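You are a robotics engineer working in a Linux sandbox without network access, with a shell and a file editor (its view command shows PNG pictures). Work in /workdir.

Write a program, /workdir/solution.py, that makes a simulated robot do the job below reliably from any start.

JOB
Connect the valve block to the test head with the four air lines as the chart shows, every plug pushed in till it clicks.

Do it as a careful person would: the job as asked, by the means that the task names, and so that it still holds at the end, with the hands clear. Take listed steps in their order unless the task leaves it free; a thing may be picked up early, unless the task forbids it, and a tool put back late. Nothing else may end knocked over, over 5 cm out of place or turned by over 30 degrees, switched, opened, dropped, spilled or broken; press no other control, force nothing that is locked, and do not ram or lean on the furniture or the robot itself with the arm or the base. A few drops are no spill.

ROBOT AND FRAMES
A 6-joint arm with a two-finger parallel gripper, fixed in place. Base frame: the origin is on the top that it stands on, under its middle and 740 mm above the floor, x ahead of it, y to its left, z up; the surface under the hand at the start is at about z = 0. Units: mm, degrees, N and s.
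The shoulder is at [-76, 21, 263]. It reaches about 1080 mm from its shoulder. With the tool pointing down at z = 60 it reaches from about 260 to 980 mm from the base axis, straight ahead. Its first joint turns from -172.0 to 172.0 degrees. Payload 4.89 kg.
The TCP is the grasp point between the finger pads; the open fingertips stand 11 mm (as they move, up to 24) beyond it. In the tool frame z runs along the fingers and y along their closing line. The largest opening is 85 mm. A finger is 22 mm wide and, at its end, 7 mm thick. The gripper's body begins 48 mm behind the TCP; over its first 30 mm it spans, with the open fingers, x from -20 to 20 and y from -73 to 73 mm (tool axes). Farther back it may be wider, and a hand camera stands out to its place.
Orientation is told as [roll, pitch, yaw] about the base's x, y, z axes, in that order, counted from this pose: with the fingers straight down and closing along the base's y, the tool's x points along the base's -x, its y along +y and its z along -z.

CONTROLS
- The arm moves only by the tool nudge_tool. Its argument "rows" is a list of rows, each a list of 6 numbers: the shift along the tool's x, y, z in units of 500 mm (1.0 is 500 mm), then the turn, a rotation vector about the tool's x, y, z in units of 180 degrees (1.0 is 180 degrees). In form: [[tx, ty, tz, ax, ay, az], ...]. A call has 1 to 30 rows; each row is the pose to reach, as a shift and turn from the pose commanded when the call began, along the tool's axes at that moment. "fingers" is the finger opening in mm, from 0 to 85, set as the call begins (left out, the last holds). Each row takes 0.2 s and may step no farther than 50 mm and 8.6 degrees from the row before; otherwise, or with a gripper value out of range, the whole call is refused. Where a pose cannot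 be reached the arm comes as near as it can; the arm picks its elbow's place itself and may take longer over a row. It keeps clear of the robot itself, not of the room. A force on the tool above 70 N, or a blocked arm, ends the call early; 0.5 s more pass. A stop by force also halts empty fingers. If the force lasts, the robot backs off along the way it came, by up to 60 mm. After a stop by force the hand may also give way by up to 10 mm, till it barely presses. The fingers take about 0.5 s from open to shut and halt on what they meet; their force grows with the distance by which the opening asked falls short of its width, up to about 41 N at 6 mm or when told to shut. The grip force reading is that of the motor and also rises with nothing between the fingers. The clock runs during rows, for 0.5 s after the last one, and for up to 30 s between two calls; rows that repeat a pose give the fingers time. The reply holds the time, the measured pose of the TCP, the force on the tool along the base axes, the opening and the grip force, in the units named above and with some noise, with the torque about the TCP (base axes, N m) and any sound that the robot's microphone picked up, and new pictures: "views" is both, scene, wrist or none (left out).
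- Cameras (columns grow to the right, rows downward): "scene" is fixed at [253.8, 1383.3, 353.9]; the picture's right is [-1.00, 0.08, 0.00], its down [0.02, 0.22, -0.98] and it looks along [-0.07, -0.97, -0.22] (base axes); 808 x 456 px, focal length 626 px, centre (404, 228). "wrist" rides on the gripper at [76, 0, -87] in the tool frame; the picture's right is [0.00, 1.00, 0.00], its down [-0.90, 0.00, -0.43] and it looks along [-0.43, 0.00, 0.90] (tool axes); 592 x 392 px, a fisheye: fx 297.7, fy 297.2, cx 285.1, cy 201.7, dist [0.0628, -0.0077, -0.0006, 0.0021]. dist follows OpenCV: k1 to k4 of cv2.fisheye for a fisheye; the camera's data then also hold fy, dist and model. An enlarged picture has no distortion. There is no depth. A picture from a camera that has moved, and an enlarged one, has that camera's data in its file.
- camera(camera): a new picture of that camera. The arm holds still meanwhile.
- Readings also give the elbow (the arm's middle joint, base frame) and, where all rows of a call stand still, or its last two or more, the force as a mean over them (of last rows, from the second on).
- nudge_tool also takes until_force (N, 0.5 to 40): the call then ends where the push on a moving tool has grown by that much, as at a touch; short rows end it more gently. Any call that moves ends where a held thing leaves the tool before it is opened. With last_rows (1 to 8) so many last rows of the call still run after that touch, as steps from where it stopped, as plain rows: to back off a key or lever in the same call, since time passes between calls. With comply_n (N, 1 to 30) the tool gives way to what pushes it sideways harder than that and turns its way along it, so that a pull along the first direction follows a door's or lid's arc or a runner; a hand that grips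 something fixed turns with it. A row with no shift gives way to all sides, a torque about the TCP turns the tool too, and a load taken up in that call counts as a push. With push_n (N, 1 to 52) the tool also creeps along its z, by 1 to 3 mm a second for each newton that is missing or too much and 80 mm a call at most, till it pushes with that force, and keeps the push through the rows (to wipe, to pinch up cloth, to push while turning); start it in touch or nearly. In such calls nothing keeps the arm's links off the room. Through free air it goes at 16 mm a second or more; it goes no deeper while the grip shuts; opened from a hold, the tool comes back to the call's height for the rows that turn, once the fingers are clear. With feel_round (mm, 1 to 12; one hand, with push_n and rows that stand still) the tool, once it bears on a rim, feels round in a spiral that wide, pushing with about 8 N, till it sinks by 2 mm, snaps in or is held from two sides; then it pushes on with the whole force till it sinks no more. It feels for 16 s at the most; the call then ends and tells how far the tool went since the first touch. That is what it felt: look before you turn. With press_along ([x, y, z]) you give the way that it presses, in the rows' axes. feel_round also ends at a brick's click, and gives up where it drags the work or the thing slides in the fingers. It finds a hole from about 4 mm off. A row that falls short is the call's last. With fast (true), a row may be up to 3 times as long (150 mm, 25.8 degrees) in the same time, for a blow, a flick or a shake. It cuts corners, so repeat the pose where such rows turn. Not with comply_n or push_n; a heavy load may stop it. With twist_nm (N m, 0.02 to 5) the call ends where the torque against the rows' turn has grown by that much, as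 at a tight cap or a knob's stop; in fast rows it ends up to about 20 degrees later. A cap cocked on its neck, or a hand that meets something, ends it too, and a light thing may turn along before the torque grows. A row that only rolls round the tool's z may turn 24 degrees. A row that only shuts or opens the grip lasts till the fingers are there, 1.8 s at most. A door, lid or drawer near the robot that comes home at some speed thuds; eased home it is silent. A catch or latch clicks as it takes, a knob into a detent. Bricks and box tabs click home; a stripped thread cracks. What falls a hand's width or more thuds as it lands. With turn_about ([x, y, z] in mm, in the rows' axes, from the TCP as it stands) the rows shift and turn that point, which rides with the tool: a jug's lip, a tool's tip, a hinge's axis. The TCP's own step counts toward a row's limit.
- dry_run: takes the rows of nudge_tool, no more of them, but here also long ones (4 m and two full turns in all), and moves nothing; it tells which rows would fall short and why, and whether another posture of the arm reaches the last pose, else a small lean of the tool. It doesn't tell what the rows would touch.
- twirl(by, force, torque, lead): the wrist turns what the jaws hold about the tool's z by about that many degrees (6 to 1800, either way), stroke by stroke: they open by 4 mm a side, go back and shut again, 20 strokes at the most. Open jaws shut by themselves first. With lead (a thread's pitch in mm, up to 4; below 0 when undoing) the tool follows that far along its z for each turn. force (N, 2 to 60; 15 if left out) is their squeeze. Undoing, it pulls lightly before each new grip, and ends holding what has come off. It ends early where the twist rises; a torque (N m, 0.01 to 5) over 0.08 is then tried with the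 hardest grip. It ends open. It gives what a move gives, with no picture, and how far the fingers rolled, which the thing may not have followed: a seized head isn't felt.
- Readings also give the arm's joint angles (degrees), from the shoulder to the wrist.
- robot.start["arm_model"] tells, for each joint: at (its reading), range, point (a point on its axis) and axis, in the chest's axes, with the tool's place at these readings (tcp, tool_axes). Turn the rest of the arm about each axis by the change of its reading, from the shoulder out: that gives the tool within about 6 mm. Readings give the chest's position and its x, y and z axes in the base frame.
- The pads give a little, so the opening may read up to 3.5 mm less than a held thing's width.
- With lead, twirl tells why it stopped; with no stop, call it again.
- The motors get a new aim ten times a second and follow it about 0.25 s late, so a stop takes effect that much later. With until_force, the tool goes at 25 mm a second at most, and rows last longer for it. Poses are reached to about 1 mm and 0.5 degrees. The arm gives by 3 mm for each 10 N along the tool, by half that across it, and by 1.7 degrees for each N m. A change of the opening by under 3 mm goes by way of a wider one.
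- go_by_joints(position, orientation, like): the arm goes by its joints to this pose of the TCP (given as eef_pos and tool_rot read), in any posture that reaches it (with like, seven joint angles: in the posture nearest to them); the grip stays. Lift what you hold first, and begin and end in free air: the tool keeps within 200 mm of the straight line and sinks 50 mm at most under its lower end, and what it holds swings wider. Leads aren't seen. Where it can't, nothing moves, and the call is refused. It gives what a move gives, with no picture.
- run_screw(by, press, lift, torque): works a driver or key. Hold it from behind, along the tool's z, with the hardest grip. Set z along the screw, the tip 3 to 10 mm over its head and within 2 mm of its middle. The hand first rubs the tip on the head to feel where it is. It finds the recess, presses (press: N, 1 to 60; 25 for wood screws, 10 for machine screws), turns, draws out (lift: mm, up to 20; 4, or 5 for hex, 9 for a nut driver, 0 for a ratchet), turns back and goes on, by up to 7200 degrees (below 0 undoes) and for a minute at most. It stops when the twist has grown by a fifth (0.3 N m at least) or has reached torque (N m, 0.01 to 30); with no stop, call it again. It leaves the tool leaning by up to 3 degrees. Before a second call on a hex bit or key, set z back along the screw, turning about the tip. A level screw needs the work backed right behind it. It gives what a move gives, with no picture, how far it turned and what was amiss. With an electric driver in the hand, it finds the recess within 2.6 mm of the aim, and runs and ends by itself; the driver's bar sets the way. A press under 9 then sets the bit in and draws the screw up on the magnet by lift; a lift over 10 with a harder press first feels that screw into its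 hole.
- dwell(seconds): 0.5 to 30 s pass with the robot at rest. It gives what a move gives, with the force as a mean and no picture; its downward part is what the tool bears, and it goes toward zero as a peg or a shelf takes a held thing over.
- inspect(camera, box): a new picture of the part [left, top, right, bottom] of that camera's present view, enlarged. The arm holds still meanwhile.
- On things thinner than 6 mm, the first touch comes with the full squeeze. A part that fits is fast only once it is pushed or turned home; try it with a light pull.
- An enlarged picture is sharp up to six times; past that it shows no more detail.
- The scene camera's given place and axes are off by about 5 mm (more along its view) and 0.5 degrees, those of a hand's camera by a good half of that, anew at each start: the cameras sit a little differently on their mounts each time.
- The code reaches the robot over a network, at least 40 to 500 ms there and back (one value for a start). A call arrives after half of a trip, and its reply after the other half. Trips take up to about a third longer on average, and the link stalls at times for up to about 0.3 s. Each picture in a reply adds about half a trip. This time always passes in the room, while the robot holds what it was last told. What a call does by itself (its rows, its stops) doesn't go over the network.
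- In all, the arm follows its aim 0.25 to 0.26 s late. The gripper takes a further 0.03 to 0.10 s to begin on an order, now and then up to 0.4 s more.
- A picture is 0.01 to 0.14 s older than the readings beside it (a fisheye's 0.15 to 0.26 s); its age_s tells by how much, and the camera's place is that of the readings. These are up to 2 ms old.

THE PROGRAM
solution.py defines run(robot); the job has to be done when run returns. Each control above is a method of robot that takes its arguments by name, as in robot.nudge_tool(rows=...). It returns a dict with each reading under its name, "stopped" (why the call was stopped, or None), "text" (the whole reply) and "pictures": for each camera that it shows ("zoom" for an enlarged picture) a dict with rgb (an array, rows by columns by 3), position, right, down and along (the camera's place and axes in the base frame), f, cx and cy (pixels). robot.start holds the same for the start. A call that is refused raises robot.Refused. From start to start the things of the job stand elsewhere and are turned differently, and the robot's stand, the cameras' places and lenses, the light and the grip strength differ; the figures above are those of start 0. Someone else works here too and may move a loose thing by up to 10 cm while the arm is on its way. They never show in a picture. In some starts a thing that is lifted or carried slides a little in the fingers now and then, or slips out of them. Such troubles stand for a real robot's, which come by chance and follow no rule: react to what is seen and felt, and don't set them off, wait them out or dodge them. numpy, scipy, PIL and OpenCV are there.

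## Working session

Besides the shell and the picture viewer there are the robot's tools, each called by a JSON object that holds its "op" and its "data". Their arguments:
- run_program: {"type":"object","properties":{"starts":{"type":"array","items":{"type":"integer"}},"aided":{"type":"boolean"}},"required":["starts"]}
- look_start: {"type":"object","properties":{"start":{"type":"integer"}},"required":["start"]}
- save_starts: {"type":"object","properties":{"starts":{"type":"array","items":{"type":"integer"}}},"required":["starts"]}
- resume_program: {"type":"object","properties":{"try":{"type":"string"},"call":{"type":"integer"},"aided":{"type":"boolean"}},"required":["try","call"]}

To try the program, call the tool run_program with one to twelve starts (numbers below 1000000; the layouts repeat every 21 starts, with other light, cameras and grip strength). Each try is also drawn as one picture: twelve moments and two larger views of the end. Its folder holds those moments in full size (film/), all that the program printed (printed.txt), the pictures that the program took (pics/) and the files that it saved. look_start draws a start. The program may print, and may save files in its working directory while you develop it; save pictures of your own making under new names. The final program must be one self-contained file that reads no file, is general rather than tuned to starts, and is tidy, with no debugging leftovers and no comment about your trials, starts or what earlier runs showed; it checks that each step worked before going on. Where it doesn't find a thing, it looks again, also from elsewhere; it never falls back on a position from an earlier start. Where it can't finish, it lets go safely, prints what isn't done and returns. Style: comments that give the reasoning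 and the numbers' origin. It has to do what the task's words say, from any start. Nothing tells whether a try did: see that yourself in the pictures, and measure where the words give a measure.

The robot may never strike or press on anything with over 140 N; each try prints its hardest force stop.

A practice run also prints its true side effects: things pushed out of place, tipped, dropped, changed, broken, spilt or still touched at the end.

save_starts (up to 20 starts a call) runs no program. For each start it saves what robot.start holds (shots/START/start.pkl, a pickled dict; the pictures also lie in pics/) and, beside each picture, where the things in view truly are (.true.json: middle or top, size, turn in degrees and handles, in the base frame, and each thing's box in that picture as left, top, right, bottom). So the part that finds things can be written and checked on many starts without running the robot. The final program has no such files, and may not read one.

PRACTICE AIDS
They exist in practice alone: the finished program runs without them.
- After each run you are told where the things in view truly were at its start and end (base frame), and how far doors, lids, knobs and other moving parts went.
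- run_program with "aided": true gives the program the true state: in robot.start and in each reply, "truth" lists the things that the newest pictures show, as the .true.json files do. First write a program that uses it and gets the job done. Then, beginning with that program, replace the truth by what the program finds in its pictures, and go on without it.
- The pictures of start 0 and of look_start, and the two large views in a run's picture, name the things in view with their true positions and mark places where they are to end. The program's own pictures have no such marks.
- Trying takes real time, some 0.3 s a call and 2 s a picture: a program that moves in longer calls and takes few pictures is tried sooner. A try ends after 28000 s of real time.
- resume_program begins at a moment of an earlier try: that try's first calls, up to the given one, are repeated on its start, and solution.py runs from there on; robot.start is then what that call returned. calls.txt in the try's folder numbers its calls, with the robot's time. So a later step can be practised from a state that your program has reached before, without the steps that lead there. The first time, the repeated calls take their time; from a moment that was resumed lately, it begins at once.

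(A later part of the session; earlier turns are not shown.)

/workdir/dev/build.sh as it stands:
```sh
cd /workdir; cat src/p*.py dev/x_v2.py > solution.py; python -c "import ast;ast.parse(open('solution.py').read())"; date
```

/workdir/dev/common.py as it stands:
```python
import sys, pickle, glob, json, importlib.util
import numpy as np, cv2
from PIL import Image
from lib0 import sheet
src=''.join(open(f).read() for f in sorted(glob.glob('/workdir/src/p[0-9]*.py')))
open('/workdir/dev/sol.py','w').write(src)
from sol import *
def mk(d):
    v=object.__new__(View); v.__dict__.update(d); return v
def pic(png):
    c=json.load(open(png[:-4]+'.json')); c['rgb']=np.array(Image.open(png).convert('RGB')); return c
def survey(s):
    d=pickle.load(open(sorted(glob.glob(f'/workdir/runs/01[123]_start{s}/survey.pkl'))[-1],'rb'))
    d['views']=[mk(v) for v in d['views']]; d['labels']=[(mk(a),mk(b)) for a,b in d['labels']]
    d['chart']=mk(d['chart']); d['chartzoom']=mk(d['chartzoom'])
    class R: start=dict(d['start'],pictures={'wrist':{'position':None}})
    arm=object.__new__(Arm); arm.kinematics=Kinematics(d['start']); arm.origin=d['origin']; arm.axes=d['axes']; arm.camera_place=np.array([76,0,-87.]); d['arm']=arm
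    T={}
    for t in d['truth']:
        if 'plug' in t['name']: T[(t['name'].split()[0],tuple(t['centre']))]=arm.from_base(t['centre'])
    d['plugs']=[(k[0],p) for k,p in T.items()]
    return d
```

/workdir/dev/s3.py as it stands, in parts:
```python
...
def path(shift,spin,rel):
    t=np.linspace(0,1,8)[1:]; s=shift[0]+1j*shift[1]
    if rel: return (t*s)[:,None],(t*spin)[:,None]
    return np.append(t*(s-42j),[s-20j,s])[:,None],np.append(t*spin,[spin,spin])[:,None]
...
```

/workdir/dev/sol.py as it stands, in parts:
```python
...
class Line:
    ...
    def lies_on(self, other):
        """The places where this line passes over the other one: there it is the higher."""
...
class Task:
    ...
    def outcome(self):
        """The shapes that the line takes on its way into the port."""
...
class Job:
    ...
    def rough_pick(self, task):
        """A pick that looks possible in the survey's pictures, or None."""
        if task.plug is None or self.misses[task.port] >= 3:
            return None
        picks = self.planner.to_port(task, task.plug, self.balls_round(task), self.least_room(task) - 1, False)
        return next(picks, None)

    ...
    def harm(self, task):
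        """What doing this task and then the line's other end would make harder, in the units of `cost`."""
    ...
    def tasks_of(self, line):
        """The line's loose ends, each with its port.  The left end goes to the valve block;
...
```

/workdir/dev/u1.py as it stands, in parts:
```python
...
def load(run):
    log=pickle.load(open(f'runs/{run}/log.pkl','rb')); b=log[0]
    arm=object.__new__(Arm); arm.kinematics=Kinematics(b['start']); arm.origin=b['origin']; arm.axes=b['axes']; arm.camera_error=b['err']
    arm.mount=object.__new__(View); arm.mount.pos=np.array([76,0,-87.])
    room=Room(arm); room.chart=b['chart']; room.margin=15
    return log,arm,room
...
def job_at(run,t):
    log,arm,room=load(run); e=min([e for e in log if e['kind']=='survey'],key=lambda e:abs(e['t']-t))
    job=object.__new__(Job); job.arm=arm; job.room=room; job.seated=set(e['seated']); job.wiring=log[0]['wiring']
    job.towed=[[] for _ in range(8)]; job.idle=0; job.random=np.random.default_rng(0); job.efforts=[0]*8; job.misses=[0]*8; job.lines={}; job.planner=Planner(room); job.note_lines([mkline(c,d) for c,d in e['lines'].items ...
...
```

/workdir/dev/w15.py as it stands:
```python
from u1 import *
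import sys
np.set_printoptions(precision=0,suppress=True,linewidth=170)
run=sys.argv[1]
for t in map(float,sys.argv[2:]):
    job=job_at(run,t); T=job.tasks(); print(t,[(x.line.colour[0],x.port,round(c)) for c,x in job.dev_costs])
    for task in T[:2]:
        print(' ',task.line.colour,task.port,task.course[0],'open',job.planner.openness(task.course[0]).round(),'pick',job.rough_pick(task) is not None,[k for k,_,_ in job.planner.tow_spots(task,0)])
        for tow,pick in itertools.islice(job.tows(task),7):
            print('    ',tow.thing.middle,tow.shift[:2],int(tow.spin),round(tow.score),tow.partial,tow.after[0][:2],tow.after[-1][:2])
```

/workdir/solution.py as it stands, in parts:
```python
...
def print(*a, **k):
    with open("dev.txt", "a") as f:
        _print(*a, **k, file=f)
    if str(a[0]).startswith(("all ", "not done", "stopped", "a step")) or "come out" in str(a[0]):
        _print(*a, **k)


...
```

{"op": "resume_program", "data": {"try": "050_start282", "call": 329}}

```text
start 282: the program ran to its end; ended at 1266 s after 298 calls; force stops 0; side effects: none; picture: runs/051_start282/film.png
truly, at the start (base frame, mm): blue air line middle [411.0, 219.0, 10.0]; blue air plug middle [683.0, 191.0, 7.0], turned 75.0 degrees; blue air plug middle [138.0, 197.0, 8.0], turned -110.0 degrees; yellow air line middle [520.0, 389.0, 4.0]; yellow air plug middle [796.0, 382.0, 7.0], turned -84.0 degrees; yellow air plug middle [244.0, 397.0, 7.0], turned 87.0 degrees; green air line middle [364.0, 221.0, 8.0]; green air plug middle [638.0, 228.0, 8.0], turned -170.0 degrees; green air plug middle [94.0, 179.0, 7.0], turned 97.0 degrees; red air line middle [488.0, 243.0, 4.0]; red air plug middle [764.0, 261.0, 7.0], turned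 92.0 degrees; red air plug middle [212.0, 225.0, 7.0], turned -68.0 degrees; air line chart middle [811.0, -33.0, 133.0], turned -153.0 degrees
truly, at the end (base frame, mm): blue air line middle [411.0, 320.0, 22.0]; blue air plug middle [575.0, 196.0, 40.0], turned 174.0 degrees; blue air plug middle [265.0, 196.0, 40.0], turned 1.0 degrees; yellow air line middle [413.0, 330.0, 20.0]; yellow air plug middle [535.0, 196.0, 40.0], turned -5.0 degrees; yellow air plug middle [345.0, 196.0, 40.0], turned 4.0 degrees; green air line middle [376.0, 325.0, 23.0]; green air plug middle [495.0, 196.0, 40.0], turned 180.0 degrees; green air plug middle [225.0, 196.0, 40.0], turned 178.0 degrees; red air line middle [396.0, 333.0, 23.0]; red air plug middle [455.0, 196.0, 40.0], turned 176.0 degrees; red air plug middle [305.0, 196.0, 40.0], turned -174.0 degrees
the red plug has come out of valve port 4
the yellow plug has come out of valve port 2
the blue plug has come out of valve port 1
the red plug has come out of the head's second port
the green plug has come out of the head's fourth port
the blue plug has come out of the head's third port
all four lines are connected as the chart shows
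```

```bash
cd /workdir && python dev/show.py 051_start282; cut -c1-170 runs/051_start282/dev.txt | grep -v "lean\|has been moved\|has clicked"
```

```text
bench [574.4 185.3   0. ] -179.95 [-0.42 -2.32  0.56 -0.   -0.16 -0.01] {'r': (3, 5), 'g': (2, 7), 'y': (1, 4), 'b': (0, 6)}
the red plug has come out of valve port 4
the yellow plug has come out of valve port 2
the blue plug has come out of valve port 1
the red plug has come out of the head's second port
the green plug has come out of the head's fourth port
the blue plug has come out of the head's third port
     by (37 -26 14) w 14.0 shift (-180 0) 0 lift 35 score 7 True
     at (-12 11 123)     grip -> None 0 []
     by (35 -78 10) w 7.0 shift (-180 0) 30 lift 38 score 2 True
  t700 tow yellow 1 (37 -26 14) seen -> True
  t772 connect yellow 1 (-187 -50 7) 149 -> True
     by (-66 -69 4) w 7.0 shift (-169 -62) -60 lift 35 score -62 True
  t819 tow red 5 (362 -41 7) seen -> True
  t875 connect red 5 (168 -90 8) 25 -> True
  t924 connect red 3 (-174 -115 7) 161 -> True
     by (-70 -16 4) w 7.0 shift (-235 -86) -60 lift 39 score -56 False
  t990 tow blue 6 (435 -15 7) seen -> True
     at (192 -43 104)     grip -> None 0 []
  t1042 connect green 7 (221 -47 7) 16 -> None
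     by (-53 -116 12) w 7.0 shift (-23 -39) -60 lift 35 score -10 True
  t1052 tow green 7 (221 -47 7) seen -> True
  t1090 connect green 7 (201 -132 7) 14 -> True
  t1137 connect green 2 (-106 -107 7) 161 -> True
  t1177 connect blue 6 (373 -81 29) 38 -> True
  t1225 connect blue 0 (-105 -152 7) 166 -> True
all four lines are connected as the chart shows
```

View /workdir/dev/a.png

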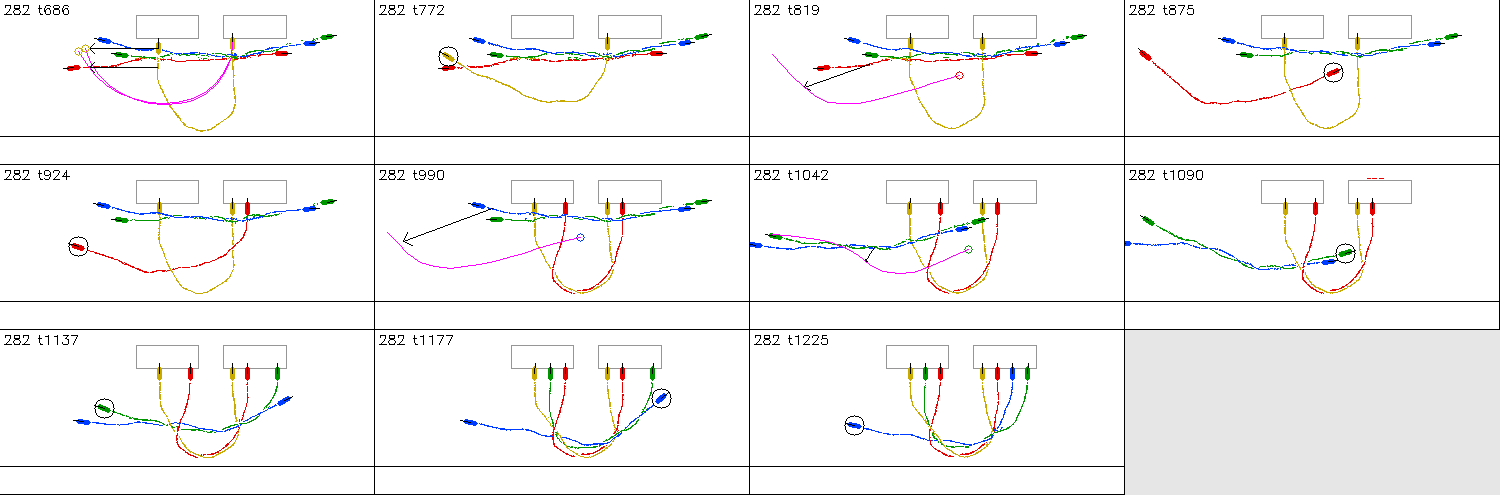

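```bash
cd /workdir && sh dev/build.sh; awk 'length>120' src/*.py
```

```text
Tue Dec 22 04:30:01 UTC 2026
```

{"op": "run_program", "data": {"starts": [256,257,259,263,264,265,266,268,272,279,387,318]}}

```text
start 256: the program ran to its end; ended at 457 s after 273 calls; force stops 0; side effects: none; picture: runs/052_start256/film.png
truly, at the start (base frame, mm): blue air line middle [610.0, 317.0, 6.0]; blue air plug middle [880.0, 376.0, 7.0], turned -80.0 degrees; blue air plug middle [337.0, 272.0, 8.0], turned -157.0 degrees; yellow air line middle [415.0, 360.0, 4.0]; yellow air plug middle [689.0, 370.0, 7.0], turned 77.0 degrees; yellow air plug middle [139.0, 368.0, 7.0], turned 86.0 degrees; green air line middle [488.0, 220.0, 4.0]; green air plug middle [763.0, 198.0, 7.0], turned 76.0 degrees; green air plug middle [212.0, 243.0, 7.0], turned 82.0 degrees; red air line middle [568.0, 364.0, 5.0]; red air plug middle [838.0, 305.0, 7.0], turned 73.0 degrees; red air plug middle [294.0, 399.0, 7.0], turned -97.0 degrees
truly, at the end (base frame, mm): blue air line middle [518.0, 317.0, 24.0]; blue air plug middle [675.0, 196.0, 40.0], turned 175.0 degrees; blue air plug middle [365.0, 196.0, 40.0], turned -175.0 degrees; yellow air line middle [508.0, 328.0, 25.0]; yellow air plug middle [635.0, 197.0, 40.0], turned -174.0 degrees; yellow air plug middle [445.0, 196.0, 40.0], turned 9.0 degrees; green air line middle [467.0, 328.0, 21.0]; green air plug middle [595.0, 196.0, 40.0], turned 179.0 degrees; green air plug middle [325.0, 196.0, 40.0], turned 169.0 degrees; red air line middle [476.0, 335.0, 23.0]; red air plug middle [555.0, 196.0, 40.0], turned -2.0 degrees; red air plug middle [405.0, 196.0, 40.0], turned 1.0 degrees
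all four lines are connected as the chart shows

start 257: the program ran to its end; ended at 395 s after 248 calls; force stops 0; side effects: none; picture: runs/052_start257/film.png
truly, at the start (base frame, mm): blue air line middle [414.0, 246.0, 4.0]; blue air plug middle [690.0, 266.0, 7.0], turned 91.0 degrees; blue air plug middle [138.0, 226.0, 7.0], turned 93.0 degrees; yellow air line middle [427.0, 338.0, 4.0]; yellow air plug middle [685.0, 411.0, 7.0], turned 118.0 degrees; yellow air plug middle [152.0, 324.0, 7.0], turned 89.0 degrees; green air line middle [574.0, 301.0, 4.0]; green air plug middle [851.0, 289.0, 7.0], turned 83.0 degrees; green air plug middle [298.0, 318.0, 7.0], turned -95.0 degrees; red air line middle [495.0, 340.0, 5.0]; red air plug middle [770.0, 324.0, 7.0], turned -93.0 degrees; red air plug middle [219.0, 356.0, 7.0], turned 89.0 degrees
truly, at the end (base frame, mm): blue air line middle [510.0, 319.0, 20.0]; blue air plug middle [675.0, 196.0, 40.0], turned 179.0 degrees; blue air plug middle [365.0, 196.0, 40.0], turned 152.0 degrees; yellow air line middle [512.0, 330.0, 24.0]; yellow air plug middle [635.0, 196.0, 40.0], turned -167.0 degrees; yellow air plug middle [445.0, 196.0, 40.0], turned -1.0 degrees; green air line middle [471.0, 324.0, 20.0]; green air plug middle [595.0, 196.0, 40.0], turned -180.0 degrees; green air plug middle [325.0, 197.0, 40.0], turned 143.0 degrees; red air line middle [476.0, 337.0, 22.0]; red air plug middle [555.0, 196.0, 40.0], turned -179.0 degrees; red air plug middle [405.0, 196.0, 40.0], turned 1.0 degrees
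all four lines are connected as the chart shows

start 259: the program ran to its end; ended at 441 s after 260 calls; force stops 0; side effects: none; picture: runs/052_start259/film.png
truly, at the start (base frame, mm): blue air line middle [685.0, 280.0, 5.0]; blue air plug middle [961.0, 262.0, 7.0], turned -93.0 degrees; blue air plug middle [410.0, 291.0, 7.0], turned 91.0 degrees; yellow air line middle [551.0, 400.0, 4.0]; yellow air plug middle [827.0, 416.0, 7.0], turned -79.0 degrees; yellow air plug middle [275.0, 384.0, 7.0], turned 91.0 degrees; green air line middle [657.0, 276.0, 4.0]; green air plug middle [929.0, 330.0, 7.0], turned -77.0 degrees; green air plug middle [384.0, 231.0, 7.0], turned 89.0 degrees; red air line middle [656.0, 351.0, 4.0]; red air plug middle [931.0, 378.0, 7.0], turned 93.0 degrees; red air plug middle [381.0, 324.0, 7.0], turned -84.0 degrees
truly, at the end (base frame, mm): blue air line middle [563.0, 320.0, 21.0]; blue air plug middle [725.0, 196.0, 40.0], turned -177.0 degrees; blue air plug middle [415.0, 196.0, 40.0], turned 177.0 degrees; yellow air line middle [572.0, 332.0, 21.0]; yellow air plug middle [685.0, 196.0, 40.0], turned -18.0 degrees; yellow air plug middle [495.0, 196.0, 40.0], turned 15.0 degrees; green air line middle [531.0, 321.0, 21.0]; green air plug middle [645.0, 196.0, 40.0], turned 6.0 degrees; green air plug middle [375.0, 196.0, 40.0], turned -168.0 degrees; red air line middle [521.0, 336.0, 24.0]; red air plug middle [605.0, 196.0, 40.0], turned -177.0 degrees; red air plug middle [455.0, 196.0, 40.0], turned 1.0 degrees
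all four lines are connected as the chart shows

start 263: the program ran to its end; ended at 446 s after 286 calls; force stops 0; side effects: none; picture: runs/052_start263/film.png
truly, at the start (base frame, mm): blue air line middle [472.0, 314.0, 4.0]; blue air plug middle [748.0, 307.0, 7.0], turned 85.0 degrees; blue air plug middle [195.0, 322.0, 7.0], turned 87.0 degrees; yellow air line middle [345.0, 448.0, 4.0]; yellow air plug middle [622.0, 448.0, 7.0], turned -82.0 degrees; yellow air plug middle [69.0, 449.0, 7.0], turned 88.0 degrees; green air line middle [449.0, 262.0, 4.0]; green air plug middle [724.0, 239.0, 7.0], turned 77.0 degrees; green air plug middle [173.0, 287.0, 7.0], turned 82.0 degrees; red air line middle [454.0, 421.0, 4.0]; red air plug middle [730.0, 426.0, 7.0], turned 88.0 degrees; red air plug middle [177.0, 417.0, 7.0], turned -88.0 degrees
truly, at the end (base frame, mm): blue air line middle [415.0, 369.0, 18.0]; blue air plug middle [575.0, 246.0, 40.0], turned -179.0 degrees; blue air plug middle [265.0, 246.0, 40.0], turned 178.0 degrees; yellow air line middle [408.0, 377.0, 21.0]; yellow air plug middle [535.0, 246.0, 40.0], turned -99.0 degrees; yellow air plug middle [345.0, 246.0, 40.0], turned 5.0 degrees; green air line middle [362.0, 378.0, 20.0]; green air plug middle [495.0, 247.0, 40.0], turned -177.0 degrees; green air plug middle [225.0, 246.0, 40.0], turned 178.0 degrees; red air line middle [365.0, 386.0, 24.0]; red air plug middle [455.0, 246.0, 40.0], turned -7.0 degrees; red air plug middle [305.0, 246.0, 40.0], turned 0.0 degrees
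all four lines are connected as the chart shows

start 264: the program ran to its end; ended at 967 s after 465 calls; force stops 0; side effects: none; picture: runs/052_start264/film.png
truly, at the start (base frame, mm): blue air line middle [533.0, 379.0, 7.0]; blue air plug middle [794.0, 454.0, 7.0], turned 115.0 degrees; blue air plug middle [261.0, 342.0, 7.0], turned -84.0 degrees; yellow air line middle [502.0, 342.0, 5.0]; yellow air plug middle [776.0, 361.0, 7.0], turned -93.0 degrees; yellow air plug middle [246.0, 257.0, 7.0], turned 133.0 degrees; green air line middle [375.0, 307.0, 4.0]; green air plug middle [652.0, 304.0, 7.0], turned 80.0 degrees; green air plug middle [99.0, 311.0, 7.0], turned 87.0 degrees; red air line middle [436.0, 382.0, 7.0]; red air plug middle [711.0, 374.0, 7.0], turned -93.0 degrees; red air plug middle [162.0, 416.0, 7.0], turned 81.0 degrees; air line chart middle [812.0, 27.0, 133.0], turned -152.0 degrees
truly, at the end (base frame, mm): blue air line middle [386.0, 349.0, 23.0]; blue air plug middle [574.0, 246.0, 40.0], turned -2.0 degrees; blue air plug middle [265.0, 247.0, 39.0], turned 4.0 degrees; yellow air line middle [399.0, 325.0, 21.0]; yellow air plug middle [535.0, 247.0, 39.0], turned 0.0 degrees; yellow air plug middle [344.0, 246.0, 41.0], turned -179.0 degrees; green air line middle [398.0, 284.0, 17.0]; green air plug middle [496.0, 246.0, 41.0], turned 176.0 degrees; green air plug middle [225.0, 246.0, 40.0], turned -163.0 degrees; red air line middle [342.0, 347.0, 37.0]; red air plug middle [455.0, 246.0, 40.0], turned 0.0 degrees; red air plug middle [304.0, 246.0, 40.0], turned -177.0 degrees
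all four lines are connected as the chart shows

start 265: the program ran to its end; ended at 418 s after 246 calls; force stops 0; side effects: none; picture: runs/052_start265/film.png
truly, at the start (base frame, mm): blue air line middle [620.0, 353.0, 4.0]; blue air plug middle [896.0, 371.0, 7.0], turned 91.0 degrees; blue air plug middle [345.0, 335.0, 7.0], turned 92.0 degrees; yellow air line middle [410.0, 396.0, 4.0]; yellow air plug middle [686.0, 412.0, 7.0], turned -79.0 degrees; yellow air plug middle [134.0, 381.0, 7.0], turned 91.0 degrees; green air line middle [523.0, 312.0, 4.0]; green air plug middle [799.0, 329.0, 7.0], turned 85.0 degrees; green air plug middle [247.0, 296.0, 7.0], turned 90.0 degrees; red air line middle [579.0, 429.0, 4.0]; red air plug middle [855.0, 447.0, 7.0], turned 91.0 degrees; red air plug middle [303.0, 412.0, 7.0], turned -86.0 degrees
truly, at the end (base frame, mm): blue air line middle [511.0, 369.0, 19.0]; blue air plug middle [675.0, 246.0, 40.0], turned -178.0 degrees; blue air plug middle [365.0, 246.0, 40.0], turned 175.0 degrees; yellow air line middle [509.0, 378.0, 22.0]; yellow air plug middle [635.0, 246.0, 40.0], turned -137.0 degrees; yellow air plug middle [445.0, 246.0, 40.0], turned 2.0 degrees; green air line middle [466.0, 376.0, 20.0]; green air plug middle [595.0, 246.0, 40.0], turned -164.0 degrees; green air plug middle [325.0, 246.0, 40.0], turned -174.0 degrees; red air line middle [473.0, 387.0, 21.0]; red air plug middle [555.0, 246.0, 40.0], turned -168.0 degrees; red air plug middle [405.0, 246.0, 40.0], turned -1.0 degrees
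all four lines are connected as the chart shows

start 266: the program ran to its end; ended at 535 s after 275 calls; force stops 0; side effects: none; picture: runs/052_start266/film.png
truly, at the start (base frame, mm): blue air line middle [315.0, -526.0, 4.0]; blue air plug middle [270.0, -799.0, 7.0], turned 173.0 degrees; blue air plug middle [395.0, -263.0, 7.0], turned 155.0 degrees; yellow air line middle [494.0, -396.0, 4.0]; yellow air plug middle [495.0, -672.0, 7.0], turned -172.0 degrees; yellow air plug middle [494.0, -119.0, 7.0], turned -2.0 degrees; green air line middle [370.0, -526.0, 5.0]; green air plug middle [388.0, -802.0, 7.0], turned -179.0 degrees; green air plug middle [314.0, -258.0, 8.0], turned 36.0 degrees; red air line middle [439.0, -491.0, 4.0]; red air plug middle [448.0, -767.0, 7.0], turned -1.0 degrees; red air plug middle [430.0, -214.0, 7.0], turned -177.0 degrees; air line chart middle [44.0, -855.0, 133.0], turned 114.0 degrees
truly, at the end (base frame, mm): blue air line middle [420.0, -465.0, 20.0]; blue air plug middle [296.0, -625.0, 40.0], turned 119.0 degrees; blue air plug middle [296.0, -315.0, 40.0], turned 93.0 degrees; yellow air line middle [431.0, -466.0, 22.0]; yellow air plug middle [296.0, -585.0, 40.0], turned 98.0 degrees; yellow air plug middle [296.0, -395.0, 40.0], turned -88.0 degrees; green air line middle [422.0, -425.0, 23.0]; green air plug middle [296.0, -545.0, 40.0], turned -30.0 degrees; green air plug middle [296.0, -275.0, 40.0], turned -92.0 degrees; red air line middle [437.0, -425.0, 24.0]; red air plug middle [296.0, -505.0, 40.0], turned -93.0 degrees; red air plug middle [296.0, -355.0, 40.0], turned -90.0 degrees
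all four lines are connected as the chart shows

start 268: the program ran to its end; ended at 426 s after 255 calls; force stops 0; side effects: none; picture: runs/052_start268/film.png
truly, at the start (base frame, mm): blue air line middle [452.0, -563.0, 4.0]; blue air plug middle [402.0, -835.0, 7.0], turned -19.0 degrees; blue air plug middle [519.0, -295.0, 7.0], turned -21.0 degrees; yellow air line middle [422.0, -415.0, 4.0]; yellow air plug middle [407.0, -691.0, 7.0], turned -6.0 degrees; yellow air plug middle [435.0, -138.0, 7.0], turned -7.0 degrees; green air line middle [313.0, -610.0, 4.0]; green air plug middle [273.0, -884.0, 7.0], turned -17.0 degrees; green air plug middle [353.0, -336.0, 7.0], turned -11.0 degrees; red air line middle [480.0, -538.0, 8.0]; red air plug middle [507.0, -814.0, 7.0], turned 3.0 degrees; red air plug middle [442.0, -263.0, 7.0], turned -175.0 degrees
truly, at the end (base frame, mm): blue air line middle [416.0, -505.0, 21.0]; blue air plug middle [296.0, -675.0, 40.0], turned 92.0 degrees; blue air plug middle [296.0, -365.0, 40.0], turned 75.0 degrees; yellow air line middle [428.0, -509.0, 24.0]; yellow air plug middle [296.0, -635.0, 40.0], turned -91.0 degrees; yellow air plug middle [296.0, -445.0, 40.0], turned -89.0 degrees; green air line middle [426.0, -468.0, 21.0]; green air plug middle [296.0, -595.0, 40.0], turned 97.0 degrees; green air plug middle [296.0, -325.0, 40.0], turned 90.0 degrees; red air line middle [436.0, -475.0, 20.0]; red air plug middle [296.0, -555.0, 40.0], turned -94.0 degrees; red air plug middle [296.0, -405.0, 40.0], turned -86.0 degrees
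all four lines are connected as the chart shows

start 272: the program ran to its end; ended at 477 s after 293 calls; force stops 0; side effects: none; picture: runs/052_start272/film.png
truly, at the start (base frame, mm): blue air line middle [598.0, 191.0, 6.0]; blue air plug middle [868.0, 247.0, 8.0], turned 115.0 degrees; blue air plug middle [326.0, 144.0, 8.0], turned -97.0 degrees; yellow air line middle [589.0, 351.0, 4.0]; yellow air plug middle [865.0, 364.0, 7.0], turned -80.0 degrees; yellow air plug middle [313.0, 338.0, 7.0], turned 91.0 degrees; green air line middle [590.0, 219.0, 5.0]; green air plug middle [859.0, 175.0, 7.0], turned -107.0 degrees; green air plug middle [328.0, 176.0, 7.0], turned 115.0 degrees; red air line middle [516.0, 203.0, 5.0]; red air plug middle [786.0, 147.0, 7.0], turned 80.0 degrees; red air plug middle [245.0, 244.0, 7.0], turned -94.0 degrees
truly, at the end (base frame, mm): blue air line middle [561.0, 268.0, 19.0]; blue air plug middle [725.0, 146.0, 40.0], turned -11.0 degrees; blue air plug middle [415.0, 146.0, 40.0], turned 0.0 degrees; yellow air line middle [568.0, 282.0, 26.0]; yellow air plug middle [685.0, 146.0, 40.0], turned -166.0 degrees; yellow air plug middle [495.0, 146.0, 40.0], turned 1.0 degrees; green air line middle [530.0, 273.0, 23.0]; green air plug middle [645.0, 147.0, 40.0], turned 164.0 degrees; green air plug middle [375.0, 146.0, 40.0], turned -177.0 degrees; red air line middle [565.0, 279.0, 24.0]; red air plug middle [605.0, 146.0, 40.0], turned 176.0 degrees; red air plug middle [455.0, 146.0, 40.0], turned -180.0 degrees
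all four lines are connected as the chart shows

start 279: the program ran to its end; ended at 681 s after 353 calls; force stops 0; side effects: none; picture: runs/052_start279/film.png
truly, at the start (base frame, mm): blue air line middle [353.0, -385.0, 36.0]; blue air plug middle [198.0, -572.0, 96.0], turned -66.0 degrees; blue air plug middle [402.0, -125.0, 7.0], turned 174.0 degrees; yellow air line middle [496.0, -506.0, 4.0]; yellow air plug middle [511.0, -782.0, 7.0], turned -169.0 degrees; yellow air plug middle [481.0, -230.0, 7.0], turned 1.0 degrees; green air line middle [320.0, -395.0, 4.0]; green air plug middle [350.0, -670.0, 7.0], turned -4.0 degrees; green air plug middle [291.0, -120.0, 7.0], turned 2.0 degrees; red air line middle [376.0, -513.0, 4.0]; red air plug middle [424.0, -785.0, 7.0], turned 4.0 degrees; red air plug middle [329.0, -241.0, 7.0], turned -168.0 degrees
truly, at the end (base frame, mm): blue air line middle [418.0, -412.0, 22.0]; blue air plug middle [296.0, -574.0, 40.0], turned -88.0 degrees; blue air plug middle [296.0, -265.0, 40.0], turned -91.0 degrees; yellow air line middle [429.0, -410.0, 22.0]; yellow air plug middle [296.0, -535.0, 40.0], turned 157.0 degrees; yellow air plug middle [296.0, -345.0, 40.0], turned -89.0 degrees; green air line middle [426.0, -371.0, 20.0]; green air plug middle [296.0, -495.0, 40.0], turned 115.0 degrees; green air plug middle [296.0, -225.0, 40.0], turned 102.0 degrees; red air line middle [437.0, -376.0, 24.0]; red air plug middle [296.0, -455.0, 40.0], turned -90.0 degrees; red air plug middle [296.0, -305.0, 40.0], turned -90.0 degrees
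all four lines are connected as the chart shows

start 387: the program ran to its end; ended at 614 s after 315 calls; force stops 0; side effects: none; picture: runs/052_start387/film.png
truly, at the start (base frame, mm): blue air line middle [411.0, 219.0, 10.0]; blue air plug middle [683.0, 191.0, 7.0], turned 75.0 degrees; blue air plug middle [138.0, 197.0, 8.0], turned -110.0 degrees; yellow air line middle [520.0, 389.0, 4.0]; yellow air plug middle [796.0, 382.0, 7.0], turned -84.0 degrees; yellow air plug middle [244.0, 397.0, 7.0], turned 87.0 degrees; green air line middle [364.0, 221.0, 8.0]; green air plug middle [638.0, 228.0, 8.0], turned -170.0 degrees; green air plug middle [94.0, 179.0, 7.0], turned 97.0 degrees; red air line middle [488.0, 243.0, 4.0]; red air plug middle [764.0, 261.0, 7.0], turned 92.0 degrees; red air plug middle [212.0, 225.0, 7.0], turned -68.0 degrees; air line chart middle [811.0, -33.0, 133.0], turned -153.0 degrees
truly, at the end (base frame, mm): blue air line middle [418.0, 320.0, 23.0]; blue air plug middle [575.0, 196.0, 40.0], turned 180.0 degrees; blue air plug middle [265.0, 196.0, 40.0], turned -177.0 degrees; yellow air line middle [398.0, 318.0, 24.0]; yellow air plug middle [535.0, 196.0, 40.0], turned -103.0 degrees; yellow air plug middle [345.0, 197.0, 40.0], turned 5.0 degrees; green air line middle [381.0, 323.0, 25.0]; green air plug middle [495.0, 197.0, 40.0], turned -180.0 degrees; green air plug middle [225.0, 196.0, 40.0], turned 180.0 degrees; red air line middle [391.0, 325.0, 22.0]; red air plug middle [455.0, 196.0, 40.0], turned -142.0 degrees; red air plug middle [305.0, 197.0, 39.0], turned -172.0 degrees
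all four lines are connected as the chart shows

start 318: the program ran to its end; ended at 564 s after 344 calls; force stops 0; side effects: none; picture: runs/052_start318/film.png
truly, at the start (base frame, mm): blue air line middle [444.0, -397.0, 4.0]; blue air plug middle [676.0, -548.0, 7.0], turned -128.0 degrees; blue air plug middle [215.0, -242.0, 7.0], turned -117.0 degrees; yellow air line middle [370.0, -245.0, 4.0]; yellow air plug middle [565.0, -441.0, 7.0], turned -127.0 degrees; yellow air plug middle [174.0, -49.0, 7.0], turned 43.0 degrees; green air line middle [284.0, -422.0, 4.0]; green air plug middle [488.0, -608.0, 7.0], turned 39.0 degrees; green air plug middle [80.0, -235.0, 7.0], turned 44.0 degrees; red air line middle [376.0, -356.0, 5.0]; red air plug middle [567.0, -556.0, 7.0], turned 44.0 degrees; red air plug middle [196.0, -145.0, 7.0], turned -142.0 degrees
truly, at the end (base frame, mm): blue air line middle [376.0, -348.0, 21.0]; blue air plug middle [403.0, -551.0, 40.0], turned 137.0 degrees; blue air plug middle [184.0, -332.0, 40.0], turned -34.0 degrees; yellow air line middle [392.0, -346.0, 22.0]; yellow air plug middle [376.0, -523.0, 40.0], turned 140.0 degrees; yellow air plug middle [241.0, -388.0, 40.0], turned 139.0 degrees; green air line middle [355.0, -324.0, 21.0]; green air plug middle [348.0, -494.0, 40.0], turned -55.0 degrees; green air plug middle [157.0, -303.0, 39.0], turned 140.0 degrees; red air line middle [357.0, -305.0, 23.0]; red air plug middle [319.0, -466.0, 40.0], turned 136.0 degrees; red air plug middle [212.0, -360.0, 40.0], turned -47.0 degrees
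all four lines are connected as the chart shows
```

```bash
cd /workdir && python dev/show.py 052_start264; cut -c1-170 runs/052_start264/dev.txt | grep -v "lean\|has been moved\|has clicked"
```

```text
bench [574.4 235.6   0. ] -180.0 [ 0.21 -1.42  1.51  0.18 -0.15  0.07] {'r': (3, 5), 'g': (2, 7), 'y': (1, 4), 'b': (0, 6)}
     by (270 -56 7) w 7.0 shift (40 -69) -30 lift 35 score 0 True
  t32 tow yellow 4 (328 -23 7) seen -> True
  t73 connect red 5 (411 -179 7) -10 -> True
  t118 connect blue 0 (-228 -217 7) -155 -> True
  t171 connect blue 6 (333 -107 7) 43 -> True
     by (178 -227 9) w 7.0 shift (235 86) -60 lift 100 score -83 True
  t229 tow red 3 (103 -350 -156) unseen -> True
  t284 connect yellow 4 (415 -95 10) -2 -> True
  t337 connect yellow 1 (-89 -153 7) -154 -> True
     by (227 -238 45) w 7.0 shift (192 161) -60 lift 100 score -88 False
  t392 tow red 3 (215 -274 -194) unseen -> True
  t449 connect green 7 (473 -76 7) -19 -> True
  t504 connect green 2 (-79 -77 7) -157 -> True
     by (328 -256 6) w 7.0 shift (-235 86) 60 lift 100 score -170 True
  t557 tow red 3 (415 -365 -175) unseen -> True
     by (187 -253 7) w 7.0 shift (245 206) 60 lift 100 score -24 True
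  t621 tow red 3 (288 -284 -138) unseen -> True
     by (324 -254 53) w 7.0 shift (-192 161) -60 lift 100 score -58 True
     t 722 heard None stop stopped in row 6: the force on the tool changed by as much a F (-1 4 -2) at (325 -250 162) gap 5.4
  t678 tow red 3 (327 -253 -182) unseen -> True
     by (189 -233 35) w 7.0 shift (192 161) -60 lift 100 score -69 True
  t762 tow red 3 (177 -367 -170) unseen -> True
     by (266 -236 40) w 7.0 shift (138 116) -60 lift 100 score -212 True
  t817 tow red 3 (138 -286 -199) unseen -> True
     by (306 -231 34) w 7.0 shift (-192 161) -60 lift 100 score -129 True
  t869 tow red 3 (370 -341 -171) unseen -> True
  t918 connect red 3 (157 -286 -7) -90 -> True
all four lines are connected as the chart shows
```

View /workdir/dev/a.png

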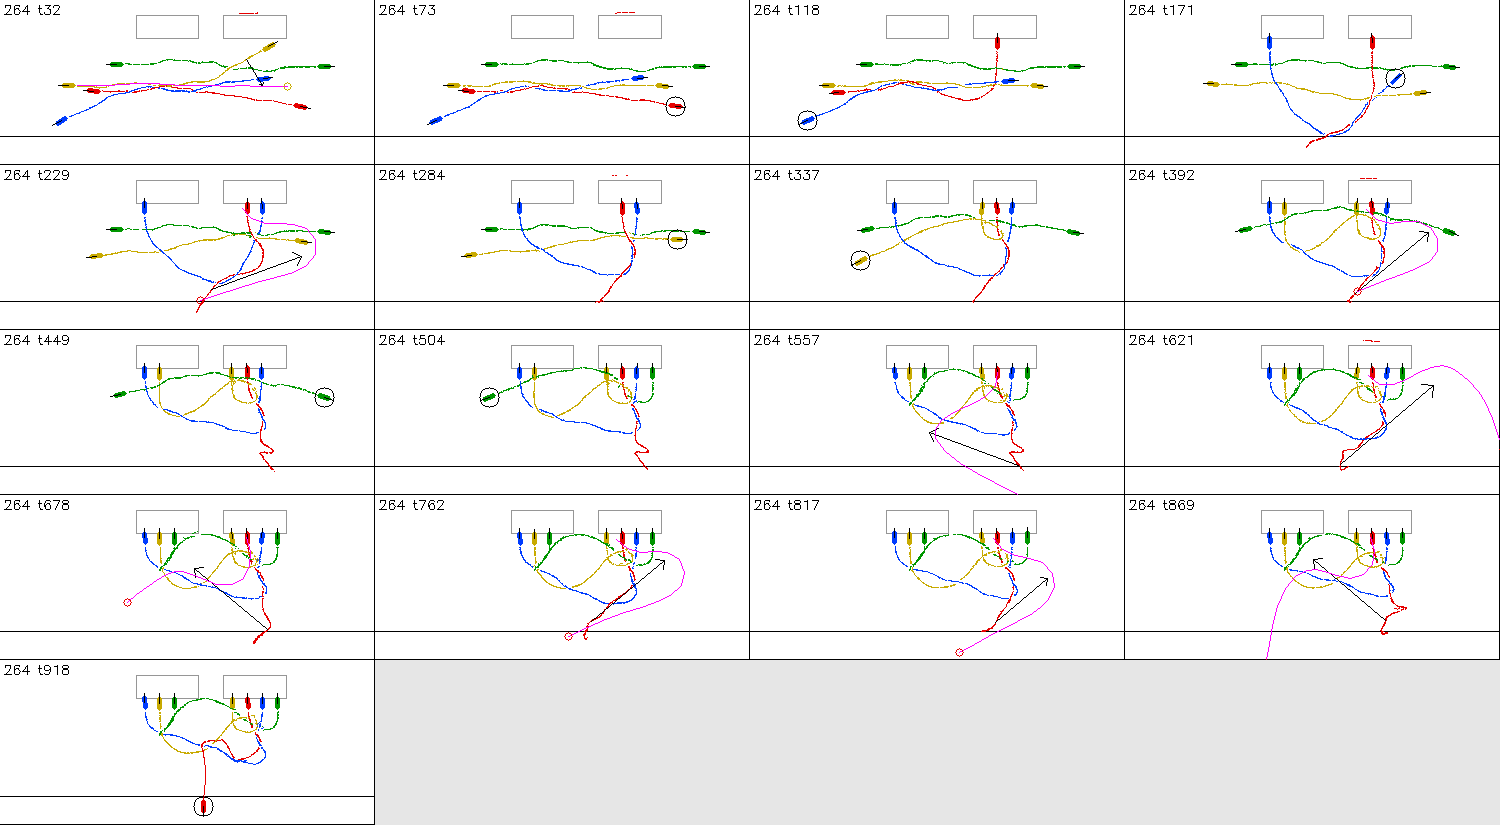

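```bash
cd /workdir && export OMP_NUM_THREADS=1; python - <<'EOF'
import sys; sys.path.insert(0,'dev')
from u1 import *
np.set_printoptions(precision=0,suppress=True,linewidth=170)
for run in sorted(glob.glob('runs/0[345]*_start*/log.pkl')):
    run=run.split('/')[1]
    if int(run.split('start')[1])%21!=12: continue
    log=pickle.load(open(f'runs/{run}/log.pkl','rb'))
    print(run,' '.join((f"{e['colour'][0]}{e['port']}" if e['kind']=='connect' else 'T'+e['colour'][0]) for e in log if (e['kind']=='connect' and e.get('result')) or e['kind']=='tow'))
log=pickle.load(open('runs/052_start264/log.pkl','rb'))
for e in [e for e in log if e['kind']=='costs'][:4]: print(e['costs'])
for t in (73,118):
    job=job_at('052_start264',t)
    for a,b in itertools.permutations(job.lines.values(),2):
        if a.lies_on(b): print(t,a.colour,'on',b.colour,a.lies_on(b))
    for l in job.lines.values():
        for T in job.tasks_of(l): print('  ',l.colour,T.port,round(job.harm(T)),job.rough_pick(T) is not None,T.outcome()[...,1].min().round())
EOF
python dev/w15.py 052_start264 118 229 557 | cut -c1-120
```

```text
044_start117 Ty r5 b0 b6 Tr r3 g7 y1 y4 g2
052_start264 Ty r5 b0 b6 Tr y4 y1 Tr g7 g2 Tr Tr Tr Tr Tr Tr r3
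[('red', 3, 179), ('red', 5, 97), ('yellow', 1, 571), ('yellow', 4, -110), ('green', 2, 559), ('green', 7, 539), ('blue', 0, 24), ('blue', 6, 10)]
[('red', 3, 177), ('red', 5, 68), ('yellow', 1, 271), ('yellow', 4, 282), ('green', 2, 482), ('green', 7, 445), ('blue', 0, 167), ('blue', 6, 197)]
[('red', 3, 141), ('yellow', 1, 320), ('yellow', 4, 331), ('green', 2, 527), ('green', 7, 477), ('blue', 0, 64), ('blue', 6, 229)]
[('red', 3, 58), ('yellow', 1, 265), ('yellow', 4, 253), ('green', 2, 554), ('green', 7, 494), ('blue', 6, 31)]
73 red on yellow [array([  81., -129.,   10.])]
73 red on blue [array([  36., -129.,   10.])]
73 yellow on blue [array([ 167., -128.,   12.])]
73 blue on red [array([ -47., -143.,    8.])]
   red 3 179 False -230.0
   red 5 111 True -181.0
   yellow 1 308 True -214.0
   yellow 4 289 True -187.0
   green 2 504 True -166.0
   green 7 467 True -158.0
   blue 0 252 True -199.0
   blue 6 242 False -217.0
118 red on yellow [array([  47., -118.,   12.]), array([ 264., -123.,   24.])]
118 red on green [array([268., -80.,  34.])]
118 red on blue [array([  -2., -125.,    8.]), array([ 266., -116.,   26.])]
118 yellow on blue [array([ 186., -129.,   10.])]
118 blue on red [array([ 100., -136.,    9.])]
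118 blue on yellow [array([   2., -118.,    6.])]
   red 3 125 False -258.0
   yellow 1 317 False -208.0
   yellow 4 338 True -182.0
   green 2 548 True -168.0
   green 7 498 True -159.0
   blue 0 146 True -194.0
   blue 6 138 False -217.0
118.0 [('r', 3, 141), ('y', 1, 320), ('y', 4, 301), ('g', 2, 527), ('g', 7, 477), ('b', 0, 64), ('b', 6, 229)]
  blue 0 [-228. -217.    7.] open 30.0 pick True [0, 5, 9]
     [-148. -183.    4.] [0. 0.] -30 28 False [-236. -180.] [ 309. -112.]
     [-228. -217.    7.] [42. 15.] 0 26 False [-187. -202.] [ 345. -115.]
     [-228. -217.    7.] [23. 39.] -30 25 False [-207. -179.] [ 337. -112.]
     [-228. -217.    7.] [ 8. 44.] -60 25 False [-227. -181.] [ 314. -112.]
     [-228. -217.    7.] [-14.  79.] 0 25 False [-243. -137.] [ 305. -115.]
     [-186. -199.    4.] [42. 15.] 0 24 False [-187. -201.] [ 347. -114.]
     [-228. -217.    7.] [34. 29.] -30 23 False [-195. -190.] [ 346. -110.]
  red 3 [-146. -143.    7.] open 40.0 pick False [31, 35, 39, 43]
     [ 153. -156.    4.] [14. 79.] -60 -9 False [-133.  -34.] [271. -12.]
     [ 153. -156.    4.] [ 8. 44.] -60 -12 False [-137.  -67.] [271. -12.]
     [ 153. -156.    4.] [-8. 44.] -60 -12 False [-151.  -84.] [272. -13.]
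     [ 153. -156.    4.] [-14.  79.] -60 -15 False [-154.  -62.] [273. -12.]
     [ 190. -164.    4.] [14. 79.] -60 -26 False [-143.  -92.] [268. -11.]
     [ 153. -156.    4.] [14. 79.] -30 -29 False [-138. -101.] [270. -11.]
     [ 153. -156.    4.] [23. 39.] -60 -31 False [-122.  -57.] [270. -12.]
229.0 [('r', 3, 56), ('y', 1, 251), ('y', 4, 173), ('g', 2, 368), ('g', 7, 348)]
  red 3 [ 103. -350. -156.] open -102.0 pick False [19, 23, 35, 43]
     [ 178. -227.    9.] [235.  86.] -60 -83 False [ 147. -256.] [259. -15.]
     [ 154. -258.    1.] [-90. 156.] -60 -86 False [-152. -247.] [269. -12.]
     [ 178. -227.    9.] [192. 161.] -30 -88 False [ 147. -260.] [257. -17.]
     [ 178. -227.    9.] [-90. 156.] -60 -94 False [-152. -236.] [270. -11.]
     [ 154. -258.    1.] [301. 109.] -60 -95 False [ 226. -254.] [259. -15.]
     [ 178. -227.    9.] [301. 109.] -60 -104 False [ 215. -256.] [258. -16.]
     [ 178. -227.    9.] [ 31. 177.] -30 -104 False [ -80. -288.] [262. -12.]
  yellow 4 [ 414. -101.    9.] open 40.0 pick True [0, 5, 9, 55]
     [ 414. -101.    9.] [-23. -39.] -30 34 False [ 393. -139.] [-136. -142.]
     [ 414. -101.    9.] [ -8. -44.] -30 33 False [ 407. -144.] [-126. -140.]
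     [ 414. -101.    9.] [ -8. -44.] 0 33 False [ 406. -146.] [-133. -140.]
     [ 414. -101.    9.] [-23. -39.] 0 33 False [ 392. -141.] [-149. -142.]
     [372. -97.  18.] [0. 0.] -30 33 False [ 411. -118.] [-121. -140.]
     [ 414. -101.    9.] [-34. -29.] 0 32 False [ 380. -131.] [-162. -143.]
     [ 414. -101.    9.] [  8. -44.] 0 32 False [ 422. -146.] [-122. -138.]
557.0 [('r', 3, 222)]
  red 3 [ 415. -365. -175.] open -117.0 pick False [23, 33]
     [ 328. -256.    6.] [-235.   86.] 60 -171 False [ 355. -351.] [272. -13.]
     [ 328. -256.    6.] [ 90. 156.] 60 -205 False [ 607. -367.] [256. -17.]
     [ 328. -256.    6.] [-235.   86.] 30 -206 False [ 300. -406.] [272. -11.]
     [ 314. -197.   38.] [-138.  116.] -60 -361 False [ 303. -461.] [266.  -6.]
     [ 314. -197.   38.] [-138.  116.] 0 -368 False [ 365. -471.] [266.  -7.]
     [ 314. -197.   38.] [-138.  116.] -30 -373 False [ 335. -472.] [265.  -6.]
     [ 314. -197.   38.] [ 63. 108.] 30 -383 False [ 412. -474.] [256. -11.]
```

```bash
cd /workdir && python - <<'EOF'
import glob,pickle,numpy as np
# all states with a line hanging more than 60 mm
for f in sorted(glob.glob('runs/03[36]*/log.pkl')+glob.glob('runs/04[479]*/log.pkl')+glob.glob('runs/05[02]*/log.pkl')):
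    run=f.split('/')[1]; log=pickle.load(open(f,'rb')); out=[]; last=''
    for e in log:
        if e['kind']=='survey':
            for c,(p,pl) in e['lines'].items():
                if (p[:,2]<-25).sum()>3: out.append(f"[{last}] t{e['t']:.0f}{c[0]}{'T' if set(log[0]['wiring'][c])&e['seated'] else 'L'}{p[:,2].min():.0f}")
        elif e['kind']=='connect' and e.get('result') is not None: last=f"{e['colour'][0]}{e['port']}"
        elif e['kind']=='tow': last='T'+e['colour'][0]
    if out: print(run,int(run.split('start')[1])%21,*out[:6],len(out))
EOF
ls runs/052_start264/pics | wc -l; ls runs/052_start264/film
```

```text
033_start38 17 [Ty] t130rL-69 [Tr] t233yL-90 [Tr] t285yL-60 3
044_start117 12 [b0] t200rT-72 [b6] t261rT-48 2
047_start239 8 [y4] t385gL-39 [g2] t435gT-72 2
049_start282 9 [Tb] t849bL-39 1
050_start258 6 [Tg] t663gL-51 [Tg] t703gL-45 2
050_start262 10 [y4] t181rL-90 1
052_start264 12 [b0] t171rT-51 [b6] t229rT-45 [Tr] t678rT-36 [Tr] t762rT-33 4
290
00_0s.png
01_39s.png
02_66s.png
03_110s.png
04_161s.png
05_227s.png
06_296s.png
07_426s.png
08_595s.png
09_775s.png
10_861s.png
11_967s.png
```

```bash
cd /workdir && python - <<'EOF'
from PIL import Image
fs=['05_227s','06_296s','07_426s','08_595s','09_775s','10_861s']
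ims=[Image.open(f'runs/052_start264/film/{f}.png').convert('RGB') for f in fs]
print(ims[0].size)
w,h=ims[0].size; s=500/w
S=Image.new('RGB',(1500,int(h*s)*2))
for k,im in enumerate(ims): S.paste(im.resize((500,int(h*s))),(k%3*500,k//3*int(h*s)))
S.save('dev/a.png')
EOF
ls runs/052_start264/pics | grep scene | head
```

```text
(640, 400)
000_scene.json
000_scene.png
```

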